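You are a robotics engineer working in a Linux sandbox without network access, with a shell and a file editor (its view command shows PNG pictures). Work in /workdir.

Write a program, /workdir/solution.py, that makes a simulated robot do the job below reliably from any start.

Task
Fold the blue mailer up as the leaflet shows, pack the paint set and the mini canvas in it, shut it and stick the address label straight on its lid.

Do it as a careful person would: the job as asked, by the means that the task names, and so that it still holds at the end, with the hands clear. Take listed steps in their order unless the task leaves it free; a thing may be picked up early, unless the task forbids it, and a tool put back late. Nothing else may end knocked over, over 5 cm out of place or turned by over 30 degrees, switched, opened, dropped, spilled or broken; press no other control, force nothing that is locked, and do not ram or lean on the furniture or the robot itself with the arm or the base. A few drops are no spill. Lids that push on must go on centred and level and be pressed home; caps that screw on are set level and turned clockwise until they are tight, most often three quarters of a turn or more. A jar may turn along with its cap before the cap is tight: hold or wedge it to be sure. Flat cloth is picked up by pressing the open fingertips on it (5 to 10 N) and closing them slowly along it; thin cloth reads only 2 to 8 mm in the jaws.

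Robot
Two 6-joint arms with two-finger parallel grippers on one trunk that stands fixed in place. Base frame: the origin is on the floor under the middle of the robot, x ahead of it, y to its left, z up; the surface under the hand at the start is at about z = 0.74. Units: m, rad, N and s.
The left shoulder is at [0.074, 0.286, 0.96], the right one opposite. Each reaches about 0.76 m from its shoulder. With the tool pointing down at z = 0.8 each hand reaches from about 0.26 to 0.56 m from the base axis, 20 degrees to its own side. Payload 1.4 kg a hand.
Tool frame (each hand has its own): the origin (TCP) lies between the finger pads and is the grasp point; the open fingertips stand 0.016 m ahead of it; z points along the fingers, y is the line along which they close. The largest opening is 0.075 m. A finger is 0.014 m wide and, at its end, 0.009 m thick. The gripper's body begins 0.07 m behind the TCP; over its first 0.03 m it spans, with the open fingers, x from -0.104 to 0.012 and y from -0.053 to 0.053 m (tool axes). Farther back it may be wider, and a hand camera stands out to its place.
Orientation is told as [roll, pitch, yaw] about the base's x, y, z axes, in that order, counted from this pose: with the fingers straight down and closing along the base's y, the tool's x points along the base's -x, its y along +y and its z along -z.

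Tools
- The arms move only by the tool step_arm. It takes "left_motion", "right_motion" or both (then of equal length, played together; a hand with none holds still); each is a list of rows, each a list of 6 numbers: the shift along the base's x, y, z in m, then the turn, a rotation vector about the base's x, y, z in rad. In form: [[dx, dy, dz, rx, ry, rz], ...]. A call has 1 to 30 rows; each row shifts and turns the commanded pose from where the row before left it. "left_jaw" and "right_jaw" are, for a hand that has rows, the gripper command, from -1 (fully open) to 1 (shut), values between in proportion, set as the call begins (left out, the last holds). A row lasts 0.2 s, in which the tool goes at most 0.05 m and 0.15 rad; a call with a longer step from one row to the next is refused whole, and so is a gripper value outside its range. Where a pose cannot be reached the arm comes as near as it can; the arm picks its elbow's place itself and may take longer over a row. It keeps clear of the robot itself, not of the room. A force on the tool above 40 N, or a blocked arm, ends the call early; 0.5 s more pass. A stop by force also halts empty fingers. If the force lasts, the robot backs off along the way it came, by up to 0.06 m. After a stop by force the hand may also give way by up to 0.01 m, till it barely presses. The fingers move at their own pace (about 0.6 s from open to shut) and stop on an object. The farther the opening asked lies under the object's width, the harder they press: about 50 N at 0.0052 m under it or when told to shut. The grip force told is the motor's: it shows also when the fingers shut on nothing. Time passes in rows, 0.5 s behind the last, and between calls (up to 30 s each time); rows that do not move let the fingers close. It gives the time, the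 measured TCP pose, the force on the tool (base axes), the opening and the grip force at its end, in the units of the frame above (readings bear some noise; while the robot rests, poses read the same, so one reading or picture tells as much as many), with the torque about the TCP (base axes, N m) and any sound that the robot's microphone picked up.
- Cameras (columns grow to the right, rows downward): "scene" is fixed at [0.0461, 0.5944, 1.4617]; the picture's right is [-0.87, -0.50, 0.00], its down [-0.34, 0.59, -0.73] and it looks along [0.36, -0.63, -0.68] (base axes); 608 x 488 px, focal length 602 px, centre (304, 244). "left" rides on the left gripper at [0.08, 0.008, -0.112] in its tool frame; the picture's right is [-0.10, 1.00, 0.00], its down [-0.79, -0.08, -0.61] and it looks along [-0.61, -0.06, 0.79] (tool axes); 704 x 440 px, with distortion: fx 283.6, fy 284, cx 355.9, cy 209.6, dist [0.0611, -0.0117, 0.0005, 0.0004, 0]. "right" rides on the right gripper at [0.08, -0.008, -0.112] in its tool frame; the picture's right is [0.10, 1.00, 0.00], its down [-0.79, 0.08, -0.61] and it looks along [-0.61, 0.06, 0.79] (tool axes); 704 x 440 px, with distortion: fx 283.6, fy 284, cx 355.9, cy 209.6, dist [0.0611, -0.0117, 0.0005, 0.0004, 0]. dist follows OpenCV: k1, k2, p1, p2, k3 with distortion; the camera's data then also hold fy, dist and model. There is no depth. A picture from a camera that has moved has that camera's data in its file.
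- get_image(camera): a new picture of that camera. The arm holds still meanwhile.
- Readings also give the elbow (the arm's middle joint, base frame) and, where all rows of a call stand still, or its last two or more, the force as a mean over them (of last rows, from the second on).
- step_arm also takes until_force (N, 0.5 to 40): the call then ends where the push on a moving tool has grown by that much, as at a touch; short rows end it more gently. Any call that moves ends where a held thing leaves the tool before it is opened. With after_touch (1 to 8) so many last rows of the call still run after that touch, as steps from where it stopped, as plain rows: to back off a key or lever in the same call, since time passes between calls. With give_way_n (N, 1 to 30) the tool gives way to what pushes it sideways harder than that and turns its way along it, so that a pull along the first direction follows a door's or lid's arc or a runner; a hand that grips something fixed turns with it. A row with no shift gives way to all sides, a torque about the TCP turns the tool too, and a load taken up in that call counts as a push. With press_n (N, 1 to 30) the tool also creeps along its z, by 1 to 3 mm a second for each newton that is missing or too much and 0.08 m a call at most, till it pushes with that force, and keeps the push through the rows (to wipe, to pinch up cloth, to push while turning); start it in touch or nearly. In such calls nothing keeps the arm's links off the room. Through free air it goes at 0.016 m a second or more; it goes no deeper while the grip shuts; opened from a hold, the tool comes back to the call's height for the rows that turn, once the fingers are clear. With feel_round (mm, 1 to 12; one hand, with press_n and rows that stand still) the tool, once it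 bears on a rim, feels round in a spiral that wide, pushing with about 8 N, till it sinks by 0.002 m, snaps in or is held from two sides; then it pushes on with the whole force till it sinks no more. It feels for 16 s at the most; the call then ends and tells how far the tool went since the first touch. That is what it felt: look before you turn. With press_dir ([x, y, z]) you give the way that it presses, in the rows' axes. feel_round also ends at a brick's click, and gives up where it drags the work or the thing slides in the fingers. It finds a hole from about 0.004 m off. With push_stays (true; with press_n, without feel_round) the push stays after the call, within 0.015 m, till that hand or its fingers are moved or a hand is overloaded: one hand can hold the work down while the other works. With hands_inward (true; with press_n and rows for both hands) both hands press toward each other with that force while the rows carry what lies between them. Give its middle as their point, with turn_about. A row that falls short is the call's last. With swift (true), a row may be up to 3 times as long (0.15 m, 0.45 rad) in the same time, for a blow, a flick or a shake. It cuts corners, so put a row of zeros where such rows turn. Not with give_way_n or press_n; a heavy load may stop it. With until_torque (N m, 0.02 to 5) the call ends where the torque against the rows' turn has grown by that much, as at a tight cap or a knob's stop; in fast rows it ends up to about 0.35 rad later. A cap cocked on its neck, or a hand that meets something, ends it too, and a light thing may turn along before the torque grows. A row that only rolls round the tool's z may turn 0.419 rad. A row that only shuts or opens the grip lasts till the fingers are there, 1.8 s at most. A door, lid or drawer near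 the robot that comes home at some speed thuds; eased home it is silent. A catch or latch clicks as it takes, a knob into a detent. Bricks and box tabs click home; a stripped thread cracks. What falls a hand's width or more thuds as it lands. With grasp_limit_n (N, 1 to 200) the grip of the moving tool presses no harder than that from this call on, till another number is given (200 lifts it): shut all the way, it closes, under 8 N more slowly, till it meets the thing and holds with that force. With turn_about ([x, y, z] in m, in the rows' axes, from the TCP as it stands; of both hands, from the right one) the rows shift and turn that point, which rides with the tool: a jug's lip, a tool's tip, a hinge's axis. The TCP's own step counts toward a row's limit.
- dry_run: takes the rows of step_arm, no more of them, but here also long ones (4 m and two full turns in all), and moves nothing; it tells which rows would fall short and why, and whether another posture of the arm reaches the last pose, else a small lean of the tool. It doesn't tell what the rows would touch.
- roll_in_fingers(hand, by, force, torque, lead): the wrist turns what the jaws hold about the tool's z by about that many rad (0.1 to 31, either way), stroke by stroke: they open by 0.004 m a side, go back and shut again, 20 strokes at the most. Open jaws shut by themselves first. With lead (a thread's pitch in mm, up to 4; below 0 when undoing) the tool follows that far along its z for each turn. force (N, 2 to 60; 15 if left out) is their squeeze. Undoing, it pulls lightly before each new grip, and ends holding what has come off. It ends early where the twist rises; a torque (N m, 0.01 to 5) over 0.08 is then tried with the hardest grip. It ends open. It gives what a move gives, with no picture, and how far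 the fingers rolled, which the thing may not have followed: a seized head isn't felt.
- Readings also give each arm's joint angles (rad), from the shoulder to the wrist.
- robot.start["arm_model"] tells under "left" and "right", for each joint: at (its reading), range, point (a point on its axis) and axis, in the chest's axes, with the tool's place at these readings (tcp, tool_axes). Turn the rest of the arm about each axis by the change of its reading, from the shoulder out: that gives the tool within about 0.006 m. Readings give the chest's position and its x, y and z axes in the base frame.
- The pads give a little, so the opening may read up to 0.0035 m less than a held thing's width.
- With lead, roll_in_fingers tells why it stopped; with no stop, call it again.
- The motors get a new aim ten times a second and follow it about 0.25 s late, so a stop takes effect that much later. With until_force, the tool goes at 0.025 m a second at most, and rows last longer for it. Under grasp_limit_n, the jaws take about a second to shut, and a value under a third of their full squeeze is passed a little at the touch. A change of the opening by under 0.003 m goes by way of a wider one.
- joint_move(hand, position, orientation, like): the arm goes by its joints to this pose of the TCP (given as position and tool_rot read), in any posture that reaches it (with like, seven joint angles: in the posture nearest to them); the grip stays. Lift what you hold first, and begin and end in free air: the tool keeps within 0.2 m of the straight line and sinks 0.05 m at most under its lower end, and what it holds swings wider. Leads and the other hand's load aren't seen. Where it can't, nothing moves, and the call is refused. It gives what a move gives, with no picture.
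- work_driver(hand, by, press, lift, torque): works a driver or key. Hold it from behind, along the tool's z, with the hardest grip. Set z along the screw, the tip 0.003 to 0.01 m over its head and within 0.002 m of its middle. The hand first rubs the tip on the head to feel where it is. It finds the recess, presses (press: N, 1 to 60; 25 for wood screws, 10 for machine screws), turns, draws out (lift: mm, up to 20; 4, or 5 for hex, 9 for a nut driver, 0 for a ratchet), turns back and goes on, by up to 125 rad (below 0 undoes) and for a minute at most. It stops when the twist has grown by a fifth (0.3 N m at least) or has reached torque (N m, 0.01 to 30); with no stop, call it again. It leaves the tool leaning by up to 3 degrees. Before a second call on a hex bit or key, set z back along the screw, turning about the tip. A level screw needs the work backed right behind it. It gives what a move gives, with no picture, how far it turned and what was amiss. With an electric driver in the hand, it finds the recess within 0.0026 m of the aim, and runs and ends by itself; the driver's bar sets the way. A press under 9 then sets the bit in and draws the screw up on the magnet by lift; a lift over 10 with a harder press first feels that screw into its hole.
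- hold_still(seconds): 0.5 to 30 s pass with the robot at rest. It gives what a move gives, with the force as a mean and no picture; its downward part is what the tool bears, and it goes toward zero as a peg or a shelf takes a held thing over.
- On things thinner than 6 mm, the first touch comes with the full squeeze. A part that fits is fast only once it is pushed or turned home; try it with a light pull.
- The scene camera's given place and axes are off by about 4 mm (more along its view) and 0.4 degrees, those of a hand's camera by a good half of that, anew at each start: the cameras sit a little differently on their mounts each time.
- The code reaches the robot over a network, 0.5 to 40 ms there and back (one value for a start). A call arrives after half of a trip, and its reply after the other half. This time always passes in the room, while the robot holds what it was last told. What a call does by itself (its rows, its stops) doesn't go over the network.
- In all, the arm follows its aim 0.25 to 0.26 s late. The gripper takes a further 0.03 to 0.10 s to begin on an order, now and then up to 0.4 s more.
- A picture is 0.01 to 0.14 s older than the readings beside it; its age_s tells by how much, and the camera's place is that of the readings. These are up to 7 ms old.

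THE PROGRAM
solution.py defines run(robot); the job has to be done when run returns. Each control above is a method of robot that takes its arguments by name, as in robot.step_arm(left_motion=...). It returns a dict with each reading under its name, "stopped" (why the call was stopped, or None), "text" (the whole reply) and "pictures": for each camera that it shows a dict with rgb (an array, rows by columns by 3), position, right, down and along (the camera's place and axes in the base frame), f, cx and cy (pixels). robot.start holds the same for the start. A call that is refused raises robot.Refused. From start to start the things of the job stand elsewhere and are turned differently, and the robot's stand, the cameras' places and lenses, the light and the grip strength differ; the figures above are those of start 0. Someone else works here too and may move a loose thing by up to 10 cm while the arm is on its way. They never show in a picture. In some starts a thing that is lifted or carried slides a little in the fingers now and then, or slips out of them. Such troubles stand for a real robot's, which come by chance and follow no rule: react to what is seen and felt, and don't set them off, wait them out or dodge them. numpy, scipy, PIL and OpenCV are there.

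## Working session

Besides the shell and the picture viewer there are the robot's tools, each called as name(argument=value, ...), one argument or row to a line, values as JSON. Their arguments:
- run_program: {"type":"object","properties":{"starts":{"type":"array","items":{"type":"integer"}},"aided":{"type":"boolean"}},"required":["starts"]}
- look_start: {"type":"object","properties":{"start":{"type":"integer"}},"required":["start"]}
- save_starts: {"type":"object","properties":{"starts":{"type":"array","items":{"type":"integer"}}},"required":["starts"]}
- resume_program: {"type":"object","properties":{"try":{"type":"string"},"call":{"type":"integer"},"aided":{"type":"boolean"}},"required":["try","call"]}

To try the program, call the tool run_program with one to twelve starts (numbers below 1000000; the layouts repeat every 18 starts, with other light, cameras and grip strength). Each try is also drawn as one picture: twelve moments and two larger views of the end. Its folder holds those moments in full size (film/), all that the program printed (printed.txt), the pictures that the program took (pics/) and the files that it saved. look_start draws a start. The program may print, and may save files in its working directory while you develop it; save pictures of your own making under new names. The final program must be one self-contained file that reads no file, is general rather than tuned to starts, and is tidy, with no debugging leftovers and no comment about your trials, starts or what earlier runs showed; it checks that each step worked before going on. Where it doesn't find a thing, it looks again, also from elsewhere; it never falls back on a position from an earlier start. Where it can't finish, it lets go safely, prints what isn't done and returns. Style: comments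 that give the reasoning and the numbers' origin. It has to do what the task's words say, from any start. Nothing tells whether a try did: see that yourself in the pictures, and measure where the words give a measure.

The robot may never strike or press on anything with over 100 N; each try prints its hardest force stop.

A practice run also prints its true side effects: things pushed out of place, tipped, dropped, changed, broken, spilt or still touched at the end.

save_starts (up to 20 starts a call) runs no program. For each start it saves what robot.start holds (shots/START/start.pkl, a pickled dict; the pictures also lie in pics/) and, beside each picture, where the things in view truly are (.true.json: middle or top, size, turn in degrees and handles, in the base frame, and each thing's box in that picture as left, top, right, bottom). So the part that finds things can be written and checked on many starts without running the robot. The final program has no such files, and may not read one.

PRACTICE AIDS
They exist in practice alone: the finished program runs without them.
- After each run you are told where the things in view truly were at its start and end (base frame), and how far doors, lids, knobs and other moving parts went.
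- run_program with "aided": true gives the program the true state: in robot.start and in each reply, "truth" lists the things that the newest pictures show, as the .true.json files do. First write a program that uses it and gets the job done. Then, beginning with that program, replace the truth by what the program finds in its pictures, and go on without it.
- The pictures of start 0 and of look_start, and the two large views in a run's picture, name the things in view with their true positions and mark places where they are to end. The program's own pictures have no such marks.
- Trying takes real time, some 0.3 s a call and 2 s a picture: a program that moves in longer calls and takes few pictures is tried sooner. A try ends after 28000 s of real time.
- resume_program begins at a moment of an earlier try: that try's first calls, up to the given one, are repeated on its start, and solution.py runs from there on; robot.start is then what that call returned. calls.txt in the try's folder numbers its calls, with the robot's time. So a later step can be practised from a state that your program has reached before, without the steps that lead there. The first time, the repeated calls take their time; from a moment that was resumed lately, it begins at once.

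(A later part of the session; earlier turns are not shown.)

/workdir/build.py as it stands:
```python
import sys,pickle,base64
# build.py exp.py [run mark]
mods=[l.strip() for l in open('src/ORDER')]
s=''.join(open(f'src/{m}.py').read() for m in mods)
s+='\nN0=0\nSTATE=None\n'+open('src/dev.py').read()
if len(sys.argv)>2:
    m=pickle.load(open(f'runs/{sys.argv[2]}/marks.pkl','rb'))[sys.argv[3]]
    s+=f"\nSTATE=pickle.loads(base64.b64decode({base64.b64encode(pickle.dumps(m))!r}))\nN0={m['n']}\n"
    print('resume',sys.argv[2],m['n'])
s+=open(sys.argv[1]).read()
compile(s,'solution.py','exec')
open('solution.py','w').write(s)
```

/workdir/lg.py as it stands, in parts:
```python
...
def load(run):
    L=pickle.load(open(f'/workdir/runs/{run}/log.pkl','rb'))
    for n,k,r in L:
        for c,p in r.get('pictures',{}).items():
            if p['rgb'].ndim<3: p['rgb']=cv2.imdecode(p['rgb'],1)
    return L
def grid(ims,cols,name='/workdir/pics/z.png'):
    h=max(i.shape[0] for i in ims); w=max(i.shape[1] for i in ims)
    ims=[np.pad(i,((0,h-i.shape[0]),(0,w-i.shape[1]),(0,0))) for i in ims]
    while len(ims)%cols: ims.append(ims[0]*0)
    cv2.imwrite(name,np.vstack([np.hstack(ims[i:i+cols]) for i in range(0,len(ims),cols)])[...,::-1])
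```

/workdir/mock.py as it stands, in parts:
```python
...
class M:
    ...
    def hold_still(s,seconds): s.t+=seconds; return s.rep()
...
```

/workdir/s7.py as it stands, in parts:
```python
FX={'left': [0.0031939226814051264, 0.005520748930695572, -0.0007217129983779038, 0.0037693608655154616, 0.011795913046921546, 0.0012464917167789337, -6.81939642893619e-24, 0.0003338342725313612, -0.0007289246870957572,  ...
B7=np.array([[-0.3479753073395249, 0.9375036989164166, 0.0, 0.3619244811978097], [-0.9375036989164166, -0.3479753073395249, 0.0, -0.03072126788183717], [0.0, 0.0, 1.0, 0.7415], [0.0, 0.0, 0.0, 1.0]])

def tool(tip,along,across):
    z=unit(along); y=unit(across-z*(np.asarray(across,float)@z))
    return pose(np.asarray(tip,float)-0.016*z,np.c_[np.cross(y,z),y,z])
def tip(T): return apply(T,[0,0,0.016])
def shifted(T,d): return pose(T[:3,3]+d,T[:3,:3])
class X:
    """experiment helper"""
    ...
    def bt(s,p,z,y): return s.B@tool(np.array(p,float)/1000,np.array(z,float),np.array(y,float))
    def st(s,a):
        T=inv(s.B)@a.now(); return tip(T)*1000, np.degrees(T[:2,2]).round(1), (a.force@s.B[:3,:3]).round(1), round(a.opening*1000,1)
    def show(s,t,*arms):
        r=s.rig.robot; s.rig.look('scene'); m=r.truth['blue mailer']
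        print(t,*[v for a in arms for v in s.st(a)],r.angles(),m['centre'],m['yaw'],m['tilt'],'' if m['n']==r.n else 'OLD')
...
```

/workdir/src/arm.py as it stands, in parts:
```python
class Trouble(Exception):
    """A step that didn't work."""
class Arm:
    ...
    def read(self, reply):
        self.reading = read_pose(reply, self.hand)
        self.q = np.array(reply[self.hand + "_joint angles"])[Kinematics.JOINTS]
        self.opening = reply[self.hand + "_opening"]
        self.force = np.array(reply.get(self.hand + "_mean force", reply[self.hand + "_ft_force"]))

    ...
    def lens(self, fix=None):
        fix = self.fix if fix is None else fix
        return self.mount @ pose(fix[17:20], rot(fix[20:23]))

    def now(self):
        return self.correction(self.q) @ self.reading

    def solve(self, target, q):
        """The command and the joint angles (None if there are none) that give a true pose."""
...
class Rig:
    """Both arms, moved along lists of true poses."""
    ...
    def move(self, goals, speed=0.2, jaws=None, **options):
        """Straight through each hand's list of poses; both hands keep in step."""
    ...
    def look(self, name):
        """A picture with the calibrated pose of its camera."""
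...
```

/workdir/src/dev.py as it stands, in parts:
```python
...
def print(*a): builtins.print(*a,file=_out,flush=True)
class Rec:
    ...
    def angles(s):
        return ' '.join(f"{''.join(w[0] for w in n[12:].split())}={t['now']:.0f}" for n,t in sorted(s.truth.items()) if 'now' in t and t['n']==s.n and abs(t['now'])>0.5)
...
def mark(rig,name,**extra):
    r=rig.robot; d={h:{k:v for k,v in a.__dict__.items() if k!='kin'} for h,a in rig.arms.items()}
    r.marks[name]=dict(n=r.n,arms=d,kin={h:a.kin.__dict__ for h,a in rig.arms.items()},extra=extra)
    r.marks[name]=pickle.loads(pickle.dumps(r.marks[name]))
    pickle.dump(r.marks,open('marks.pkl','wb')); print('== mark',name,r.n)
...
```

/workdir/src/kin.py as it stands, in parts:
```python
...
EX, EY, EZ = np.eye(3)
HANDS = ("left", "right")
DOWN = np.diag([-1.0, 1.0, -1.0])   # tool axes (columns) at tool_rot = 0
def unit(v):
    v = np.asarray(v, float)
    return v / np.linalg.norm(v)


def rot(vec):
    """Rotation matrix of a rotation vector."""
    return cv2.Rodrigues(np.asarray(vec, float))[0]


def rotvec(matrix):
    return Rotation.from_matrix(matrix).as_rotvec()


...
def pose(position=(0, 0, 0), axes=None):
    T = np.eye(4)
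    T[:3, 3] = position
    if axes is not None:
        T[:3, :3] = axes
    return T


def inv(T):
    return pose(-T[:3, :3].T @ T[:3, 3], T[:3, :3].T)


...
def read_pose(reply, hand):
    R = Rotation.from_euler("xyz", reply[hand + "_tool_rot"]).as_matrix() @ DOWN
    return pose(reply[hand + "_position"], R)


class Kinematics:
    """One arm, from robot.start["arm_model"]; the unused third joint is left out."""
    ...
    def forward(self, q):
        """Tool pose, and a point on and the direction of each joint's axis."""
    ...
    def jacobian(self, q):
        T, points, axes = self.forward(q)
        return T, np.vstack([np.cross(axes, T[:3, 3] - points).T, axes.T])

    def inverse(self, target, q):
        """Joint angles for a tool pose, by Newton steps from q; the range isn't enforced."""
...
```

resume_program(
  try="013_start7",
  call=68,
  aided=true,
)

```text
start 7: the program ran to its end; ended at 179 s after 34 calls; force stops 1, the hardest at 40 N; side effects: none; picture: runs/014_start7/film.png
truly, at the start (base frame, m): blue mailer middle [0.362, -0.031, 0.741], turned -110.0 degrees; paint set middle [0.493, -0.265, 0.75], turned 102.0 degrees; blue mailer inside top [0.366, -0.032, 0.743], turned -110.0 degrees; mini canvas middle [0.409, -0.436, 0.748], turned 106.0 degrees; address label middle [0.53, 0.19, 0.815], turned -84.0 degrees; easel cheek middle [0.381, -0.558, 0.827], turned -90.0 degrees; easel cheek middle [0.381, -0.6, 0.827], turned -90.0 degrees; cross bar middle [0.38, -0.642, 0.764], turned 0.0 degrees; easel parts holder middle [0.38, -0.6, 0.749], turned -90.0 degrees; easel foot middle [0.375, -0.785, 0.752], turned -90.0 degrees; blue mailer left inner wall middle [0.425, 0.141, 0.741], turned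 to 0.0 degrees (shut 90.0, open 0.0); blue mailer left front ear middle [0.327, 0.096, 0.741], turned to -0.0 degrees (shut 90.0, open 0.0); blue mailer left wall top middle [0.414, 0.111, 0.741], turned to 0.0 degrees (shut 90.0, open 0.0); label feeder middle [0.577, 0.194, 0.777], turned -84.0 degrees; blue mailer left outer wall middle [0.403, 0.08, 0.741], turned to -0.0 degrees (shut 90.0, open 0.0); blue mailer right inner wall middle [0.298, -0.202, 0.741], turned to -0.0 degrees (shut 90.0, open 0.0)
truly, at the end (base frame, m): blue mailer middle [0.297, -0.044, 0.742], turned -112.0 degrees; paint set middle [0.491, -0.265, 0.749], turned 104.0 degrees; blue mailer inside top [0.301, -0.045, 0.743], turned -112.0 degrees; mini canvas middle [0.411, -0.438, 0.748], turned 106.0 degrees; address label middle [0.53, 0.19, 0.815], turned -84.0 degrees; blue mailer left lid wing middle [0.478, -0.01, 0.742], turned to -0.0 degrees (shut 90.0, open 0.0); blue mailer left back ear middle [0.408, 0.026, 0.742], turned to 0.0 degrees (shut 90.0, open 0.0); blue mailer lid middle [0.442, -0.102, 0.742], turned to 0.0 degrees (shut 90.0, open 0.0); blue mailer tuck flap middle [0.509, -0.129, 0.742], turned to 0.1 degrees (shut 90.0, open 0.0); blue mailer back wall middle [0.37, -0.073, 0.742], turned to -0.0 degrees (shut 90.0, open 0.0); blue mailer left outer wall middle [0.341, 0.066, 0.742], turned to 0.0 degrees (shut 90.0, open 0.0); blue mailer left wall top middle [0.353, 0.096, 0.742], turned to 0.0 degrees (shut 90.0, open 0.0); blue mailer left inner wall middle [0.365, 0.126, 0.742], turned to 0.0 degrees (shut 90.0, open 0.0); label feeder middle [0.577, 0.194, 0.777], turned -84.0 degrees; blue mailer right lid wing middle [0.405, -0.193, 0.742], turned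 to 0.0 degrees (shut 90.0, open 0.0); blue mailer left front ear middle [0.265, 0.083, 0.742], turned to 0.2 degrees (shut 90.0, open 0.0)
truly, parts that move: blue mailer left inner wall turns from 90 (shut) to 0 (open) degrees: 0 at the start, 0 to 0 on the way, 0 at the end; blue mailer left front ear turns from 90 (shut) to 0 (open) degrees: -0 at the start, -0 to 0.2 on the way, 0.2 at the end; blue mailer left wall top turns from 90 (shut) to 0 (open) degrees: 0 at the start, -0.1 to 0 on the way, 0 at the end; blue mailer left outer wall turns from 90 (shut) to 0 (open) degrees: -0 at the start, -0 to 0.2 on the way, 0 at the end; blue mailer right inner wall turns from 90 (shut) to 0 (open) degrees: -0 at the start, -0 to -0 on the way, -0 at the end; blue mailer right wall top turns from 90 (shut) to 0 (open) degrees: -0 at the start, -0 to -0 on the way, 0 at the end; blue mailer right back ear turns from 90 (shut) to 0 (open) degrees: 0 at the start, 0 to 0.2 on the way, 0.2 at the end; blue mailer right outer wall turns from 90 (shut) to 0 (open) degrees: -0 at the start, -0 to 0.3 on the way, 0 at the end
EXC
```

```bash
cd /workdir; cat runs/$(ls runs | tail -1)/out.txt; ls runs/$(ls runs | tail -1)/pics | grep -v json | grep -v scene
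```

```text
press [-16.34  68.08   5.62] [-3.   5.7] [-0.1 -0.6  2.2] 75.1  [0.336, -0.027, 0.742] -111.0 0 
dragged [-10.27  48.16   4.61] [-3.8  7.3] [-2.7  3.3  2.8] 75.0  [0.323, -0.026, 0.742] -111.0 0 
off [-5.61 44.39 30.22] [-2.6  6.1] [-1.7  2.4 -3. ] 75.1  [0.323, -0.026, 0.742] -111.0 0 
press [-16.1   69.23   5.21] [-2.6  5.8] [ 0.8 -1.4  1.9] 75.1  [0.323, -0.026, 0.742] -111.0 0 
dragged [-8.77 46.09  4.56] [-3.5  6.9] [-3.7  3.7  1.2] 75.0  [0.31, -0.026, 0.742] -112.0 0 
off [-5.94 44.78 31.96] [-2.6  6.1] [-1.   0.3 -2.5] 75.1  [0.31, -0.026, 0.742] -112.0 0 
== mark a 87
down [-115.12  155.71   -3.19] [0.1 0. ] [-0.5 -2.8  4. ] 75.1  [0.31, -0.026, 0.742] -112.0 0 
('shut', 3) [-115.4   155.28   -3.18] [-0.2 -0.2] [-0.7 -3.6  3.4] 0.0  [0.298, -0.044, 0.742] -112.0 0 
2 [-114.54  155.6     0.02] [-0.1 -0.2] [ 0.9  4.2 -1.1] 0.0  [0.298, -0.044, 0.742] -112.0 0 
8 [-115.09  154.33    5.64] [-0.3 -0.2] [ 0.6  1.9 -1.8] 0.0  [0.298, -0.044, 0.742] -112.0 0 
20 [-115.52  155.55   19.13] [-0.2  0. ] [ 0.7  3.4 -1.2] 0.0  [0.298, -0.044, 0.742] -112.0 0 
open [-114.53  156.09    0.51] [0.1 0.1] [-0.2 -1.  -0. ] 74.9  [0.297, -0.044, 0.742] -112.0 0 
Traceback (most recent call last):
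  File "solution.py", line 400, in run
    try: main(rec)
         ~~~~^^^^^
  File "solution.py", line 444, in main
    rig.move({L:bt((-114,156,25),lean,y)},jaws={L:0.075})
    ~~~~~~~~^^^^^^^^^^^^^^^^^^^^^^^^^^^^^^^^^^^^^^^^^^^^^
  File "solution.py", line 278, in move
    return self.play(paths, jaws, **options)
           ~~~~~~~~~^^^^^^^^^^^^^^^^^^^^^^^^
  File "solution.py", line 246, in play
    raise Trouble(f"the {arm.hand} hand can't reach {np.round(target[:3, 3], 3)} {found}")
<run_path>.Trouble: the left hand can't reach [0.48 0.   0.78] None

093_right.png
096_right.png
102_right.png
105_right.png
120_left.png
```

```bash
cd /workdir; cat lg.py; python3 - <<'EOF'
import pickle
L=pickle.load(open('runs/014_start7/log.pkl','rb'))
for n,k,r in L[:4]:
    print(n,r.get('n'),r.get('stopped'),r.get('text','')[:900]); print()
EOF
```

```text
import pickle,sys,glob
exec(''.join(open(f'/workdir/src/{m.strip()}.py').read() for m in open('/workdir/src/ORDER')))
np.set_printoptions(precision=2,suppress=True,linewidth=200)
def load(run):
    L=pickle.load(open(f'/workdir/runs/{run}/log.pkl','rb'))
    for n,k,r in L:
        for c,p in r.get('pictures',{}).items():
            if p['rgb'].ndim<3: p['rgb']=cv2.imdecode(p['rgb'],1)
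    return L
def grid(ims,cols,name='/workdir/pics/z.png'):
    h=max(i.shape[0] for i in ims); w=max(i.shape[1] for i in ims)
    ims=[np.pad(i,((0,h-i.shape[0]),(0,w-i.shape[1]),(0,0))) for i in ims]
    while len(ims)%cols: ims.append(ims[0]*0)
    cv2.imwrite(name,np.vstack([np.hstack(ims[i:i+cols]) for i in range(0,len(ims),cols)])[...,::-1])
start None None taken

step_arm 69 None t: 146.8
left_position: [0.2493, 0.4186, 1.002]
left_tool_rot: [-0.004, -0.009, 0.005]
left_ft_force: [0.5, -0.2, 0.1]
left_wrist_torque: [0.02, 0.02, 0.0]
left_opening: 0.0751
left_gripper_force: 0.1
left_joint angles: [-0.475, -0.042, 0.0, 1.778, 1.4, 1.564, -0.471]
left_elbow: [0.0681, 0.305, 1.2235]
right_position: [0.396, -0.0281, 0.7981]
right_tool_rot: [0.087, -0.094, -0.304]
right_ft_force: [-0.3, -1.0, 0.6]
right_wrist_torque: [-0.01, -0.02, 0.02]
right_opening: 0.0751
right_gripper_force: 0.1
right_joint angles: [0.607, 0.757, 0.0, 1.51, 0.747, 1.59, 0.906]
right_elbow: [0.2214, -0.184, 1.1524]
right joints allow a turn about the tool's z of: [1.047, -3.142]
chest position: [0.0001, -0.0, 0.9599]
chest axes: [[1.0, 0.0, 0.0], [0.0, 1.0, 0.0], [0.0, 0.0, 1.0]]
stops so far: 1, the hardest at 40 N

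step_arm 70 None t: 148.6
left_position: [0.2493, 0.4186, 1.002]
left_tool_rot: [-0.004, -0.009, 0.005]
left_ft_force: [0.4, -0.3, 0.0]
left_mean force: [0.14, 0.19, 0.17]
left_wrist_torque: [0.01, -0.02, -0.02]
left_opening: 0.0751
left_gripper_force: 0.0
left_joint angles: [-0.475, -0.042, 0.0, 1.778, 1.4, 1.564, -0.471]
left_elbow: [0.0681, 0.305, 1.2235]
right_position: [0.3966, -0.0291, 0.7652]
right_tool_rot: [0.084, -0.091, -0.305]
right_ft_force: [-0.8, -0.3, 1.6]
right_mean force: [-0.5, 0.26, 2.23]
right_wrist_torque: [0.01, 0.02, -0.02]
right_opening: 0.0751
right_gripper_force: 0.0
right_joint angles: [0.606, 0.824, 0.0, 1.536, 0.661, 1.592, 0.906]
right_elbow: [0.2384, -0.1788, 1.1385]
right joints allow a turn about the tool's z of: [1.047, -3.142]
chest position: [0.0001, -0.0, 0.9599]
chest axes: [[1.0, 0.0, 0.0], [0.0, 1.0, 0.0], [0.0, 0.0, 1.0]]
stops so far: 1, the hardest at 40 N

get_image 71 None taken
```

View /workdir/runs/014_start7/pics/120_left.png

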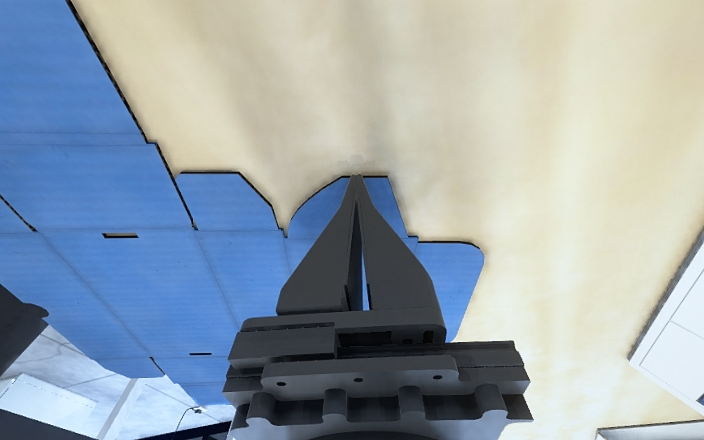

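```bash
cd /workdir; python3 - <<'EOF'
from lg import *
ims=[cv2.imread(f'runs/014_start7/pics/{n}_right.png')[...,::-1][60:330,130:580] for n in ('093','096','102','105')]
a=cv2.imread('runs/014_start7/pics/120_left.png')[...,::-1][160:250,280:430]
grid(ims+[cv2.resize(a,None,fx=3,fy=3,interpolation=cv2.INTER_CUBIC)],2)
EOF
```

```text
(no output)
```

View /workdir/pics/z.png

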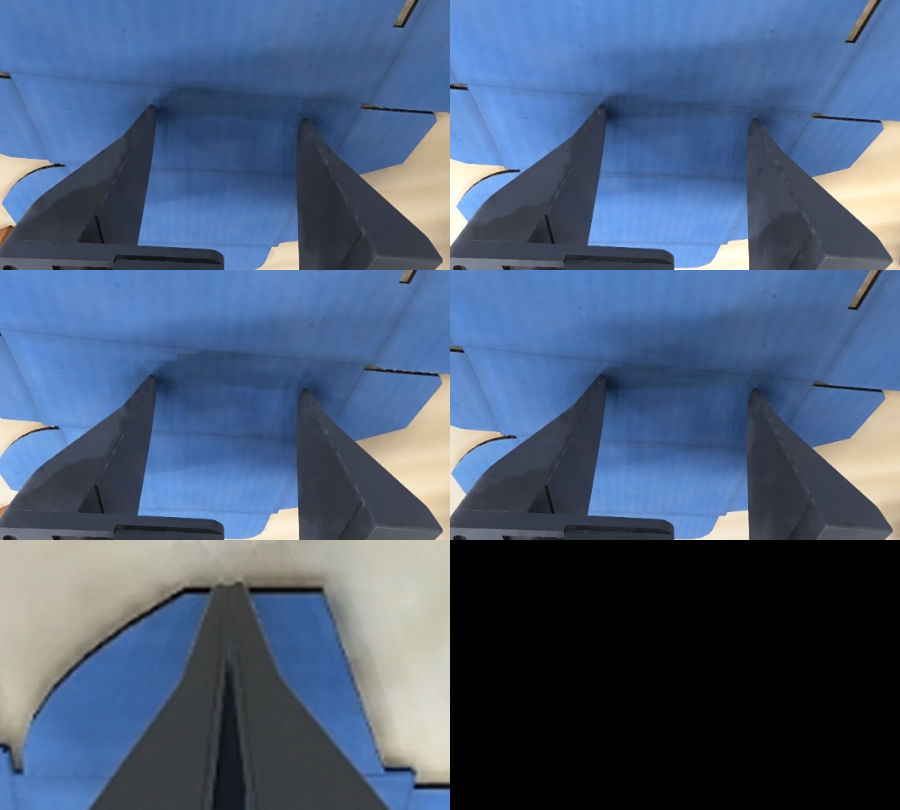

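```bash
cd /workdir; python3 - <<'EOF'
s=open('s7.py').read()
s=s.replace("def tool(tip,along,across):","TIP=0.0125\nKJ=np.array([150,250,120,20,10,12.])\ndef tool(tip,along,across):").replace("-0.016*z","-TIP*z").replace("[0,0,0.016]","[0,0,TIP]")
s+='''
def loaded(arm,T,force,point=None):
    """aim that makes the hand, held at T, push with this force at the point"""
    c,q=arm.solve(T,arm.q)
    if q is None: raise Trouble('no reach %s'%T[:3,3])
    T0,J=arm.kin.jacobian(q); p=(tip(T) if point is None else point)-T[:3,3]
    T1=arm.kin.forward(q+J.T@np.r_[force,np.cross(p,force)]/KJ)[0]
    return pose(T[:3,3]+T1[:3,3]-T0[:3,3],T1[:3,:3]@T0[:3,:3].T@T[:3,:3])
'''
open('s7.py','w').write(s)
EOF
cat > e10.py <<'EOF'
def main(robot):
    rig=Rig(robot); L,R=rig.left,rig.right
    for h,a in rig.arms.items(): a.fix=np.array(FX[h]); a.aim=a.now()
    B=B7.copy(); B[2,3]=0.74
    x=X(rig,B); bt,show=x.bt,x.show
    def F(f): return x.B[:3,:3]@np.array(f,float)
    H=lambda z: bt((20,10,z),(-0.3,0,-1),-EX)
    l=np.radians(3)
    def P(u,z): return bt((u-9,25,z),(-np.sin(l),0,-np.cos(l)),-EX)
    rig.move({R:H(50),L:P(-220,40)},jaws={L:0,R:0})
    rig.move({R:[loaded(R,H(5),F((0,0,-15)))]*3,L:[loaded(L,P(-217,0.5),F((0,0,-3)))]*3},speed=0.05); show('down',L,R)
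    N=8
    rig.move({L:[loaded(L,P(-212,0.5),F((N,0,-3)))]*3,R:[loaded(R,H(5),F((-4,0,-15)))]*3},speed=0.03); show('push',L,R)
    mark(rig,'a',B=x.B)
    for a in (0,2,4,7,10,15,20,25,30,35,40,45):
        t=np.radians(a); r=124
        rig.move({L:[loaded(L,P(-88-r*np.cos(t),0.5+r*np.sin(t)),F((N*np.cos(t),0,-N*np.sin(t))))]*2},speed=0.03); show(a,L)
        if a>5 and x.st(L)[0][2]>8 and 'low' not in robot.angles(): break
    rig.look('left')
    rig.move({L:shifted(L.now(),F((-0.06,0,0.0)))},speed=0.05); show('off',L)
    for k in (2,5,20):
        robot.hold_still(seconds=k); show(('wait',k))
EOF
cat s7.py e10.py > exp10.py; python3 build.py exp10.py; python3 mock.py 7 12
```

```text
down [-225.5    23.9    -2.58] [-2.9 -0.2] [0. 0. 0.] 0.0 [ 47.8   10.2  -14.99] [-9.8  2. ] [0. 0. 0.] 0.0  [0, 0, 0] 0 0 OLD
push [-184.28   23.37   -1.72] [ 5.3 -0.3] [0. 0. 0.] 0.0 [31.28 12.42 -9.03] [-13.3   2.1] [0. 0. 0.] 0.0  [0, 0, 0] 0 0 OLD
== mark a 5
0 [-184.72   24.47    1.29] [ 5.2 -0.1] [0. 0. 0.] 0.0  [0, 0, 0] 0 0 OLD
2 [-184.62   24.37    5.33] [ 5.2 -0.1] [0. 0. 0.] 0.0  [0, 0, 0] 0 0 OLD
4 [-184.42   24.28    9.37] [ 5.2 -0.2] [0. 0. 0.] 0.0  [0, 0, 0] 0 0 OLD
7 [-183.92   24.16   15.41] [ 5.2 -0.2] [0. 0. 0.] 0.0  [0, 0, 0] 0 0 OLD
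off [-243.92   24.16   15.41] [ 5.2 -0.2] [0. 0. 0.] 0.0  [0, 0, 0] 0 0 OLD
('wait', 2)  [0, 0, 0] 0 0 OLD
('wait', 5)  [0, 0, 0] 0 0 OLD
('wait', 20)  [0, 0, 0] 0 0 OLD
```

```bash
cd /workdir; cat > stiff.py <<'EOF'
from lg import *
import os
def table(runs):
    D=[]
    for run in runs:
        L=load(run); st=L[0][2]
        if 'arm_model' not in st: continue
        K={h:Kinematics(st,h) for h in HANDS}; C={h:read_pose(st,h) for h in HANDS}
        for n,k,r in L[1:]:
            if n!='step_arm': continue
            if r['stopped'] or 'out of reach' in r['text']: break
            for h in HANDS:
                for row in k.get(h+'_motion',[]):
                    C[h]=pose(C[h][:3,3]+row[:3],rot(row[3:])@C[h][:3,:3])
                q=np.array(r[h+'_joint angles'])[Kinematics.JOINTS]
                T,J=K[h].jacobian(q); Rd=read_pose(r,h)
                e=np.r_[C[h][:3,3]-Rd[:3,3],rotvec(C[h][:3,:3]@Rd[:3,:3].T)]
                q1=K[h].inverse(pose(T[:3,3]+e[:3],rot(e[3:])@T[:3,:3]),q)
                if q1 is None: continue
                tau=J.T@np.r_[r[h+'_ft_force'],r[h+'_wrist_torque']]
                D.append(np.r_[q1-q,-tau])
    return np.array(D)
if __name__=='__main__':
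    D=table([r for r in sorted(os.listdir('runs')) if os.path.exists(f'runs/{r}/log.pkl')])
    print(len(D))
    for j in range(6):
        d,t=D[:,j],D[:,6+j]; o=np.argsort(d)
        print(j,'K',(d@t)/(d@d),'res',np.std(t-d*(d@t)/(d@d)))
        i=np.r_[o[:40:6],o[len(o)//4],o[len(o)*3//4],o[-37::6]]
        print('  dq deg',np.degrees(d[i])); print('  tau   ',t[i])
EOF
python3 stiff.py
```

```text
946
0 K 18.823786987283356 res 0.35978980801467303
  dq deg [-0.8  -0.79 -0.78 -0.76 -0.75 -0.68 -0.67 -0.15  0.03  0.22  0.23  0.23  0.24  0.25  0.3   0.48]
  tau    [ 0.19  0.03  0.02  0.17 -0.01  0.15 -0.19  0.07 -0.45 -0.09  0.16 -0.04  1.56 -0.05 -0.15  2.54]
1 K 156.50404394630633 res 0.9322934476268602
  dq deg [-1.11 -0.7  -0.65 -0.62 -0.54 -0.51 -0.51 -0.07  0.2   0.82  0.91  0.98  1.12  1.18  1.21  1.34]
  tau    [ 0.79 -0.28  0.04  0.03  0.07 -0.46  0.13 -0.43 -0.    3.2   2.27  6.57  4.24  4.62  4.3   9.1 ]
2 K 27.28400677830921 res 0.8963660431786689
  dq deg [-2.29 -0.92 -0.67 -0.6  -0.55 -0.51 -0.48 -0.16  0.13  0.56  0.57  0.64  0.69  0.72  0.87  1.76]
  tau    [ 1.68 -1.08  0.23  2.6   2.27 -0.86  1.99 -1.24  0.45 -0.54  0.49  1.24 -0.92 -0.    0.68  1.13]
3 K 21.408337279097964 res 0.5506204995341742
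  dq deg [-4.37 -2.45 -2.06 -1.87 -1.66 -1.47 -1.35 -0.3   0.17  0.5   0.57  0.68  0.76  0.82  0.99  3.75]
  tau    [-1.79 -0.73 -1.23 -1.28 -0.78 -0.05 -1.59  0.07  0.13 -0.98 -0.13 -0.98  1.2  -1.52 -1.19  1.22]
4 K 8.826441183218282 res 0.1275608689763774
  dq deg [-3.93 -0.94 -0.78 -0.77 -0.72 -0.69 -0.67 -0.25  0.09  0.49  0.56  0.57  0.61  0.62  0.65  0.87]
  tau    [-0.97 -0.07 -0.45 -0.13 -0.22 -0.32  0.06 -0.04 -0.06  0.35 -0.15 -0.01 -0.01 -0.1   0.23  0.35]
5 K 4.714417941371873 res 0.08554520230192264
  dq deg [-1.9  -1.3  -1.27 -1.19 -1.18 -1.15 -0.91 -0.23  0.04  0.45  0.46  0.48  0.52  0.54  0.72  1.99]
  tau    [-0.37 -0.05 -0.02 -0.01 -0.   -0.04 -0.03  0.22 -0.03  0.06  0.04  0.06  0.03  0.06 -0.04  0.22]
```

```bash
cd /workdir; cat > e10.py <<'EOF'
def main(robot):
    rig=Rig(robot); L,R=rig.left,rig.right
    for h,a in rig.arms.items(): a.fix=np.array(FX[h]); a.aim=a.now()
    B=B7.copy(); B[2,3]=0.74
    x=X(rig,B); bt,show=x.bt,x.show
    def F(f): return x.B[:3,:3]@np.array(f,float)
    H=lambda z: bt((20,10,z),(-0.3,0,-1),-EX)
    def P(u,z,l=0): l=np.radians(l); return bt((u-9,25,z),(np.sin(l),0,-np.cos(l)),-EX)
    rig.move({R:H(50),L:P(-220,40)},jaws={L:0,R:0})
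    rig.move({R:[H(-3)]*3,L:[P(-217,-1.5)]*3},speed=0.05); show('down',L,R)
    for d in (0,4,8,12,16,20,24,28):
        l=d*0.15
        rig.move({L:[P(-212+d,-1.5,l)]*3},speed=0.03); show(('push',d),L,R)
        if -x.st(L)[2][0]>10: break
    mark(rig,'a',B=x.B)
    for a in (2,4,7,10,15,20,25,30,35,40,45):
        t=np.radians(a); r=124-d
        rig.move({L:[P(-88-r*np.cos(t),0.5+r*np.sin(t),l)]*2},speed=0.03); show(a,L)
        if a>5 and x.st(L)[0][2]>8 and 'low' not in robot.angles(): break
    rig.look('left')
    rig.move({L:shifted(L.now(),F((-0.06,0,0.0)))},speed=0.05); show('off',L)
    for k in (2,5,20):
        robot.hold_still(seconds=k); show(('wait',k))
EOF
cat s7.py e10.py > exp10.py; python3 build.py exp10.py; python3 mock.py 7 2
```

```text
('wait', 5)  [0, 0, 0] 0 0 OLD
('wait', 20)  [0, 0, 0] 0 0 OLD
```

run_program(
  starts=[7],
  aided=true,
)

```text
start 7: the program ran to its end; ended at 46 s after 28 calls; force stops 0; side effects: post label feed is still touched; post label is still touched; post mailer is still touched; picture: runs/015_start7/film.png
truly, at the start (base frame, m): blue mailer middle [0.362, -0.031, 0.741], turned -110.0 degrees; paint set middle [0.493, -0.265, 0.75], turned 102.0 degrees; blue mailer inside top [0.366, -0.032, 0.743], turned -110.0 degrees; mini canvas middle [0.409, -0.436, 0.748], turned 106.0 degrees; address label middle [0.53, 0.19, 0.815], turned -84.0 degrees; easel cheek middle [0.381, -0.558, 0.827], turned -90.0 degrees; easel cheek middle [0.381, -0.6, 0.827], turned -90.0 degrees; cross bar middle [0.38, -0.642, 0.764], turned 0.0 degrees; easel parts holder middle [0.38, -0.6, 0.749], turned -90.0 degrees; easel foot middle [0.375, -0.785, 0.752], turned -90.0 degrees;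 blue mailer left inner wall middle [0.425, 0.141, 0.741], turned to 0.0 degrees (shut 90.0, open 0.0); blue mailer left front ear middle [0.327, 0.096, 0.741], turned to -0.0 degrees (shut 90.0, open 0.0); blue mailer left wall top middle [0.414, 0.111, 0.741], turned to 0.0 degrees (shut 90.0, open 0.0); label feeder middle [0.577, 0.194, 0.777], turned -84.0 degrees; blue mailer left outer wall middle [0.403, 0.08, 0.741], turned to -0.0 degrees (shut 90.0, open 0.0); blue mailer right inner wall middle [0.298, -0.202, 0.741], turned to -0.0 degrees (shut 90.0, open 0.0)
truly, at the end (base frame, m): blue mailer middle [0.362, -0.03, 0.741], turned -110.0 degrees; paint set middle [0.493, -0.265, 0.75], turned 102.0 degrees; blue mailer inside top [0.366, -0.032, 0.743], turned -110.0 degrees; mini canvas middle [0.409, -0.436, 0.748], turned 106.0 degrees; address label middle [0.541, 0.197, 0.804], turned -85.0 degrees; blue mailer back wall middle [0.436, -0.057, 0.741], turned to 0.0 degrees (shut 90.0, open 0.0); blue mailer left inner wall middle [0.426, 0.141, 0.742], turned to -0.0 degrees (shut 90.0, open 0.0); blue mailer front wall middle [0.289, -0.003, 0.741], turned to 0.0 degrees (shut 90.0, open 0.0); blue mailer right outer wall middle [0.321, -0.141, 0.742], turned to 0.0 degrees (shut 90.0, open 0.0); blue mailer right back ear middle [0.397, -0.156, 0.742], turned to 0.0 degrees (shut 90.0, open 0.0); blue mailer left wall top middle [0.414, 0.111, 0.742], turned to -0.0 degrees (shut 90.0, open 0.0); label feeder middle [0.578, 0.194, 0.777], turned -84.0 degrees; blue mailer right front ear middle [0.253, -0.103, 0.742], turned to 0.0 degrees (shut 90.0, open 0.0); blue mailer right wall top middle [0.309, -0.172, 0.742], turned to -0.0 degrees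 (shut 90.0, open 0.0); blue mailer left outer wall middle [0.403, 0.081, 0.741], turned to 0.0 degrees (shut 90.0, open 0.0); blue mailer left back ear middle [0.471, 0.043, 0.742], turned to 0.0 degrees (shut 90.0, open 0.0)
truly, parts that move: blue mailer left inner wall turns from 90 (shut) to 0 (open) degrees: 0 at the start, 0 to 0 on the way, -0 at the end; blue mailer left front ear turns from 90 (shut) to 0 (open) degrees: -0 at the start, -0 to -0 on the way, -0 at the end; blue mailer left wall top turns from 90 (shut) to 0 (open) degrees: 0 at the start, 0 to 0 on the way, -0 at the end; blue mailer left outer wall turns from 90 (shut) to 0 (open) degrees: -0 at the start, -0 to -0 on the way, 0 at the end; blue mailer right inner wall turns from 90 (shut) to 0 (open) degrees: -0 at the start, -0 to -0 on the way, -0 at the end; blue mailer back wall turns from 90 (shut) to 0 (open) degrees: -0 at the start, -0 to -0 on the way, 0 at the end; blue mailer front wall turns from 90 (shut) to 0 (open) degrees: 0 at the start, 0 to 0 on the way, 0 at the end; blue mailer right outer wall turns from 90 (shut) to 0 (open) degrees: -0 at the start, -0 to -0 on the way, 0 at the end
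```

```bash
cd /workdir; cat runs/$(ls runs | tail -1)/out.txt; ls runs/$(ls runs | tail -1)/pics | grep -v json | grep -v scene
```

```text
down [-228.41   20.35   17.02] [-0.4 -1. ] [-1.2 -6.2 29.4] 0.0 [19.66  9.11  3.81] [-16.7  -1.1] [ 6.2 -1.2 15.6] 0.0  [0.362, -0.031, 0.741] -110.0 0 
('push', 0) [-227.61   21.03   17.34] [-1.  -0.9] [-4.4 -7.  28.9] 0.0 [19.65  9.13  3.8 ] [-16.7  -1. ] [ 6.  -0.9 15.4] 0.0  [0.362, -0.031, 0.741] -110.0 0 
('push', 4) [-226.87   20.62   17.05] [-1.2 -0.7] [-6.3 -6.  28.7] 0.0 [19.68  9.14  3.79] [-16.7  -1. ] [ 6.1 -0.6 15.4] 0.0  [0.362, -0.031, 0.741] -110.0 0 
('push', 8) [-225.74   21.39   17.15] [-1.6 -0.8] [-7.9 -8.2 28.8] 0.0 [19.68  9.14  3.79] [-16.7  -1. ] [ 5.5 -0.8 15.4] 0.0  [0.362, -0.031, 0.741] -110.0 0 
('push', 12) [-224.73   21.22   16.95] [-1.6 -0.9] [-8.9 -8.3 28.9] 0.0 [19.58  9.1   3.79] [-16.7  -1.1] [ 5.7 -1.  15.2] 0.0  [0.362, -0.031, 0.741] -110.0 0 
('push', 16) [-223.43   20.44   16.75] [-1.9 -0.9] [-10.1  -6.3  29. ] 0.0 [19.53  9.    3.6 ] [-16.8  -0.8] [ 5.5  0.2 15.6] 0.0  [0.362, -0.031, 0.741] -110.0 0 
== mark a 13
2 [-223.29   23.06   20.96] [-1.9 -0.2] [-10.   -7.   27.1] 0.0  [0.362, -0.031, 0.741] -110.0 0 
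4 [-223.32   23.41   21.86] [-2. -0.] [-9.9 -5.2 23.1] 0.0  [0.362, -0.031, 0.741] -110.0 0 
7 [-222.57   23.68   23.36] [-2.  -0.1] [-9.5 -6.8 14.1] 0.0  [0.362, -0.031, 0.741] -110.0 0 
off [-260.2    13.07   29.18] [ 2.8 -2.2] [8.6 2.  6.5] 0.0  [0.362, -0.031, 0.741] -110.0 0 
('wait', 2)  [0.362, -0.031, 0.741] -110.0 0 
('wait', 5)  [0.362, -0.03, 0.741] -110.0 0 
('wait', 20)  [0.362, -0.03, 0.741] -110.0 0 
000_left.png
000_right.png
021_left.png
```

```bash
cd /workdir; cat > e10.py <<'EOF'
def main(robot):
    rig=Rig(robot); L,R=rig.left,rig.right
    for h,a in rig.arms.items(): a.fix=np.array(FX[h]); a.aim=a.now()
    B=B7.copy(); B[2,3]=0.74
    x=X(rig,B); bt,show=x.bt,x.show
    def F(f): return x.B[:3,:3]@np.array(f,float)
    H=lambda z: bt((0,10,z),(0.3,0,-1),-EX)
    def P(u,z,l=0): l=np.radians(l); return bt((u+9,25,z),(-np.sin(l),0,-np.cos(l)),-EX)
    rig.move({L:H(50),R:P(220,40)},jaws={L:0,R:0})
    rig.move({L:[H(-2)]*3,R:[P(217,-1.5)]*3},speed=0.05); show('down',R,L)
    for d in (0,4,8,12,16,20,24,28):
        l=d*0.15
        rig.move({R:[P(212-d,-1.5,l)]*3},speed=0.03); show(('push',d),R,L)
        if x.st(R)[2][0]>10: break
    mark(rig,'a',B=x.B)
    for a in (2,4,7,10,15,20,25,30,35,40,45):
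        t=np.radians(a); r=124-d
        rig.move({R:[P(88+r*np.cos(t),0.5+r*np.sin(t),l)]*2},speed=0.03); show(a,R)
        if a>5 and x.st(R)[0][2]>8 and 'row' not in robot.angles(): break
    rig.look('right')
    rig.move({R:shifted(R.now(),F((0.06,0,0.0)))},speed=0.05); show('off',R)
    for k in (2,5,20):
        robot.hold_still(seconds=k); show(('wait',k))
EOF
cat s7.py e10.py > exp10.py; python3 build.py exp10.py; python3 mock.py 7 2
```

```text
('wait', 5)  [0, 0, 0] 0 0 OLD
('wait', 20)  [0, 0, 0] 0 0 OLD
```

run_program(
  starts=[7],
  aided=true,
)

```text
start 7: the program ran to its end; ended at 55 s after 44 calls; force stops 0; side effects: post mailer is still touched; picture: runs/016_start7/film.png
truly, at the start (base frame, m): blue mailer middle [0.362, -0.031, 0.741], turned -110.0 degrees; paint set middle [0.493, -0.265, 0.75], turned 102.0 degrees; blue mailer inside top [0.366, -0.032, 0.743], turned -110.0 degrees; mini canvas middle [0.409, -0.436, 0.748], turned 106.0 degrees; address label middle [0.53, 0.19, 0.815], turned -84.0 degrees; easel cheek middle [0.381, -0.558, 0.827], turned -90.0 degrees; easel cheek middle [0.381, -0.6, 0.827], turned -90.0 degrees; cross bar middle [0.38, -0.642, 0.764], turned 0.0 degrees; easel parts holder middle [0.38, -0.6, 0.749], turned -90.0 degrees; easel foot middle [0.375, -0.785, 0.752], turned -90.0 degrees; blue mailer left inner wall middle [0.425, 0.141, 0.741], turned to 0.0 degrees (shut 90.0, open 0.0); blue mailer left front ear middle [0.327, 0.096, 0.741], turned to -0.0 degrees (shut 90.0, open 0.0); blue mailer left wall top middle [0.414, 0.111, 0.741], turned to 0.0 degrees (shut 90.0, open 0.0); label feeder middle [0.577, 0.194, 0.777], turned -84.0 degrees; blue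 mailer left outer wall middle [0.403, 0.08, 0.741], turned to -0.0 degrees (shut 90.0, open 0.0); blue mailer right inner wall middle [0.298, -0.202, 0.741], turned to -0.0 degrees (shut 90.0, open 0.0)
truly, at the end (base frame, m): blue mailer middle [0.362, -0.028, 0.741], turned -111.0 degrees; paint set middle [0.493, -0.264, 0.75], turned 102.0 degrees; blue mailer inside top [0.366, -0.03, 0.743], turned -111.0 degrees; mini canvas middle [0.409, -0.436, 0.748], turned 106.0 degrees; address label middle [0.53, 0.19, 0.815], turned -84.0 degrees; blue mailer back wall middle [0.436, -0.056, 0.742], turned to 0.0 degrees (shut 90.0, open 0.0); blue mailer front wall middle [0.289, -0.001, 0.742], turned to 0.1 degrees (shut 90.0, open 0.0); blue mailer right inner wall middle [0.298, -0.199, 0.749], turned to 2.2 degrees (shut 90.0, open 0.0); blue mailer left outer wall middle [0.404, 0.082, 0.742], turned to 0.2 degrees (shut 90.0, open 0.0); blue mailer right outer wall middle [0.321, -0.139, 0.741], turned to 0.0 degrees (shut 90.0, open 0.0); blue mailer right wall top middle [0.309, -0.169, 0.742], turned to 9.6 degrees (shut 90.0, open 0.0); blue mailer left back ear middle [0.472, 0.044, 0.742], turned to 0.0 degrees (shut 90.0, open 0.0); blue mailer right back ear middle [0.397, -0.155, 0.742], turned to 0.0 degrees (shut 90.0, open 0.0); blue mailer left front ear middle [0.328, 0.098, 0.742], turned to 0.0 degrees (shut 90.0, open 0.0); blue mailer right front ear middle [0.253, -0.1, 0.742], turned to 0.0 degrees (shut 90.0, open 0.0); blue mailer lid middle [0.508, -0.083, 0.742], turned to -0.0 degrees (shut 90.0, open 0.0)
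truly, parts that move: blue mailer left inner wall turns from 90 (shut) to 0 (open) degrees: 0 at the start, 0 to 0 on the way, 0 at the end; blue mailer left front ear turns from 90 (shut) to 0 (open) degrees: -0 at the start, -0 to -0 on the way, 0 at the end; blue mailer left wall top turns from 90 (shut) to 0 (open) degrees: 0 at the start, 0 to 0 on the way, -0 at the end; blue mailer left outer wall turns from 90 (shut) to 0 (open) degrees: -0 at the start, -0 to 0.2 on the way, 0.2 at the end; blue mailer right inner wall turns from 90 (shut) to 0 (open) degrees: -0 at the start, -0 to 16.4 on the way, 2.2 at the end; blue mailer back wall turns from 90 (shut) to 0 (open) degrees: -0 at the start, -0 to -0 on the way, 0 at the end; blue mailer right wall top turns from 90 (shut) to 0 (open) degrees: -0 at the start, -0 to 29.8 on the way, 9.6 at the end; blue mailer front wall turns from 90 (shut) to 0 (open) degrees: 0 at the start, 0 to 0.1 on the way, 0.1 at the end
```

```bash
cd /workdir; cat runs/$(ls runs | tail -1)/out.txt; ls runs/$(ls runs | tail -1)/pics | grep -v json | grep -v scene
```

```text
down [226.14  24.92   0.6 ] [-0.1 -0. ] [ 1.8 -1.6  7.1] 0.0 [-0.89  8.64  4.58] [16.5  0.1] [-1.8 -2.   9.1] 0.0  [0.362, -0.031, 0.741] -110.0 0 
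('push', 0) [225.07  24.5    0.68] [ 0.9 -0.2] [ 4. -2.  6.] 0.0 [-0.89  8.64  4.58] [16.5  0.1] [-2.  -2.3  8.9] 0.0  [0.362, -0.031, 0.741] -110.0 0 
('push', 4) [224.68  24.43   0.69] [ 1.  -0.3] [ 4.6 -0.2  6.2] 0.0 [-0.89  8.62  4.58] [16.5 -0. ] [-2.  -2.2  8.4] 0.0  [0.362, -0.031, 0.741] -110.0 0 
('push', 8) [224.09  24.29   0.71] [ 1.5 -0. ] [ 6.4 -0.4  7.4] 0.0 [-0.87  8.62  4.59] [16.6 -0. ] [-1.7 -2.3  8.8] 0.0  [0.362, -0.031, 0.741] -110.0 0 
('push', 12) [223.8   24.17   0.55] [ 1.9 -0.1] [ 7.6  0.2 10.7] 0.0 [-0.77  8.65  4.59] [16.6 -0. ] [-2.  -1.6  8.6] 0.0  [0.362, -0.031, 0.741] -110.0 0 
('push', 16) [223.58  24.45   0.88] [2.3 0.2] [ 7.3  3.  10.6] 0.0 [-0.78  8.65  4.49] [16.6 -0. ] [-1.5 -1.8  8.1] 0.0  [0.362, -0.031, 0.741] -110.0 0 
('push', 20) [223.11  24.1    0.51] [2.7 0.4] [ 9.9  2.2 13.1] 0.0 [-0.78  8.65  4.49] [16.6 -0. ] [-1.7 -1.6  8.4] 0.0  [0.362, -0.031, 0.741] -110.0 0 
('push', 24) [222.87  24.26   0.74] [3.1 0.4] [ 8.6  2.6 11.3] 0.0 [-0.78  8.65  4.49] [16.6 -0. ] [-2.  -1.4  8.5] 0.0  [0.362, -0.031, 0.741] -110.0 0 
('push', 28) [222.46  24.38   0.85] [3.2 0.3] [11.   1.5 13. ] 0.0 [-0.78  8.65  4.49] [16.6 -0. ] [-1.7 -1.7  8.3] 0.0  [0.362, -0.031, 0.741] -110.0 0 
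== mark a 19
2 [216.3   22.9    1.82] [1.7 0. ] [ 4.6  4.  -0.8] 0.0  [0.362, -0.03, 0.741] -110.0 0 
4 [214.68  22.46   4.37] [1.5 0. ] [ 4.8  2.1 -1.7] 0.0 row=1 [0.362, -0.029, 0.741] -111.0 0 
7 [214.73  22.14   9.68] [1.4 0. ] [ 6.6  0.5 -2.5] 0.0 riw=2 row=2 rwt=2 [0.362, -0.029, 0.741] -111.0 0 
10 [213.49  21.93  14.66] [1.4 0. ] [ 6.4  1.3 -1.6] 0.0 riw=4 row=2 rwt=4 [0.362, -0.028, 0.741] -111.0 0 
15 [211.77  22.29  23.11] [ 1.2 -0.2] [ 6.   1.2 -1.8] 0.0 riw=7 row=3 rwt=7 [0.362, -0.028, 0.741] -111.0 0 
20 [208.07  22.18  31.67] [ 1.2 -0. ] [ 5.6  2.5 -1.9] 0.0 riw=12 row=2 rwt=12 [0.363, -0.028, 0.741] -111.0 0 
25 [204.59  22.1   38.46] [ 1.3 -0.1] [ 6.3  1.5 -0.8] 0.0 riw=15 row=2 rwt=17 [0.363, -0.028, 0.741] -111.0 0 
30 [197.4   22.51  46.17] [ 0.1 -0.1] [ 4.2  0.8 -0.7] 0.0 riw=16 rwt=30 [0.363, -0.028, 0.741] -111.0 0 
off [256.55  21.12  44.92] [-0.2 -0.6] [-1.6  4.1 -1.9] 0.0 riw=2 rwt=10 [0.362, -0.028, 0.741] -111.0 0 
('wait', 2) riw=2 rwt=10 [0.362, -0.028, 0.741] -111.0 0 
('wait', 5) riw=2 rwt=10 [0.362, -0.028, 0.741] -111.0 0 
('wait', 20) riw=2 rwt=10 [0.362, -0.028, 0.741] -111.0 0 
000_left.png
000_right.png
037_right.png
```

```bash
cd /workdir; cat > e11.py <<'EOF'
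def main(robot):
    rig=Rig(robot); L,R=rig.left,rig.right
    for h,a in rig.arms.items(): a.fix=np.array(FX[h]); a.aim=a.now()
    B=B7.copy(); B[2,3]=0.74
    x=X(rig,B); bt,show=x.bt,x.show
    def F(f): return x.B[:3,:3]@np.array(f,float)
    # portraits of the right hand
    def view(eye,at,up):
        z=unit(np.array(at)-eye); xx=unit(np.cross(z,up)); return pose(eye,np.c_[xx,np.cross(z,xx),z])@inv(L.lens())
    for yaw,w in ((0,0.075),(np.pi/2,0.075),(np.pi/2,0)):
        rig.move({R:pose([0.38,-0.13,0.88],rot(EZ*yaw)@DOWN),L:view(np.array([0.38,0.2,0.95]),[0.38,-0.13,0.95],-EZ)},jaws={R:w,L:0.075})
        rig.move({R:[R.aim]*3}); c=rig.look('left'); pickle.dump((c.T,R.now()),open(f'portrait_{robot.n}.pkl','wb'))
    H=lambda z: bt((20,30,z),(-0.6,0,-1),-EX)
    def P(v,z,l=0): l=np.radians(l); return bt((-22,v-7,z+4),rot(EX*l)@np.array([0.55,0,-1]),-EX)
    rig.move({R:H(80),L:P(-120,80)},jaws={L:0,R:0})
    rig.move({R:[H(-2)]*3,L:[P(-112,0)]*3},speed=0.05); show('down',L,R)
    for d in (0,6,12,18):
        rig.move({L:[P(-108+d,0,d*0.15)]*3},speed=0.03); show(('push',d),L,R)
    mark(rig,'a',B=x.B)
    for a in (3,6,10,15,20,30,40):
        t=np.radians(a); r=59-d
        rig.move({L:[P(-49-r*np.cos(t),1+r*np.sin(t)*1.2,d*0.15)]*2},speed=0.03); show(a,L)
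    rig.move({L:shifted(L.now(),F((0,-0.03,0.0)))},speed=0.05); show('off',L)
    mark(rig,'b',B=x.B)
    if 'fw' not in robot.angles(): return
    for a,wait in ((60,0),(75,0),(90,0),(90,10),(105,0),(120,0),(135,0),(150,0),(165,0)):
        path=[P(-120,20)]+[P(-49-45*np.cos(t)-2,1.5+45*np.sin(t)) for t in np.radians(np.arange(30,a+1,15))]
        rig.move({L:path+[path[-1]]*2},speed=0.1)
        if wait: robot.hold_still(seconds=wait)
        show(a,L,R)
        rig.move({L:path[::-1]},speed=0.1); show('off')
EOF
cat s7.py e11.py > exp11.py; python3 build.py exp11.py; python3 mock.py 7 4
```

```text
30 [-22.   -91.51  29.6 ] [27.6  2.4] [0. 0. 0.] 0.0  [0, 0, 0] 0 0 OLD
40 [-22.   -87.41  36.63] [27.6  2.4] [0. 0. 0.] 0.0  [0, 0, 0] 0 0 OLD
off [ -22.   -117.41   36.63] [27.6  2.4] [0. 0. 0.] 0.0  [0, 0, 0] 0 0 OLD
== mark b 36
```

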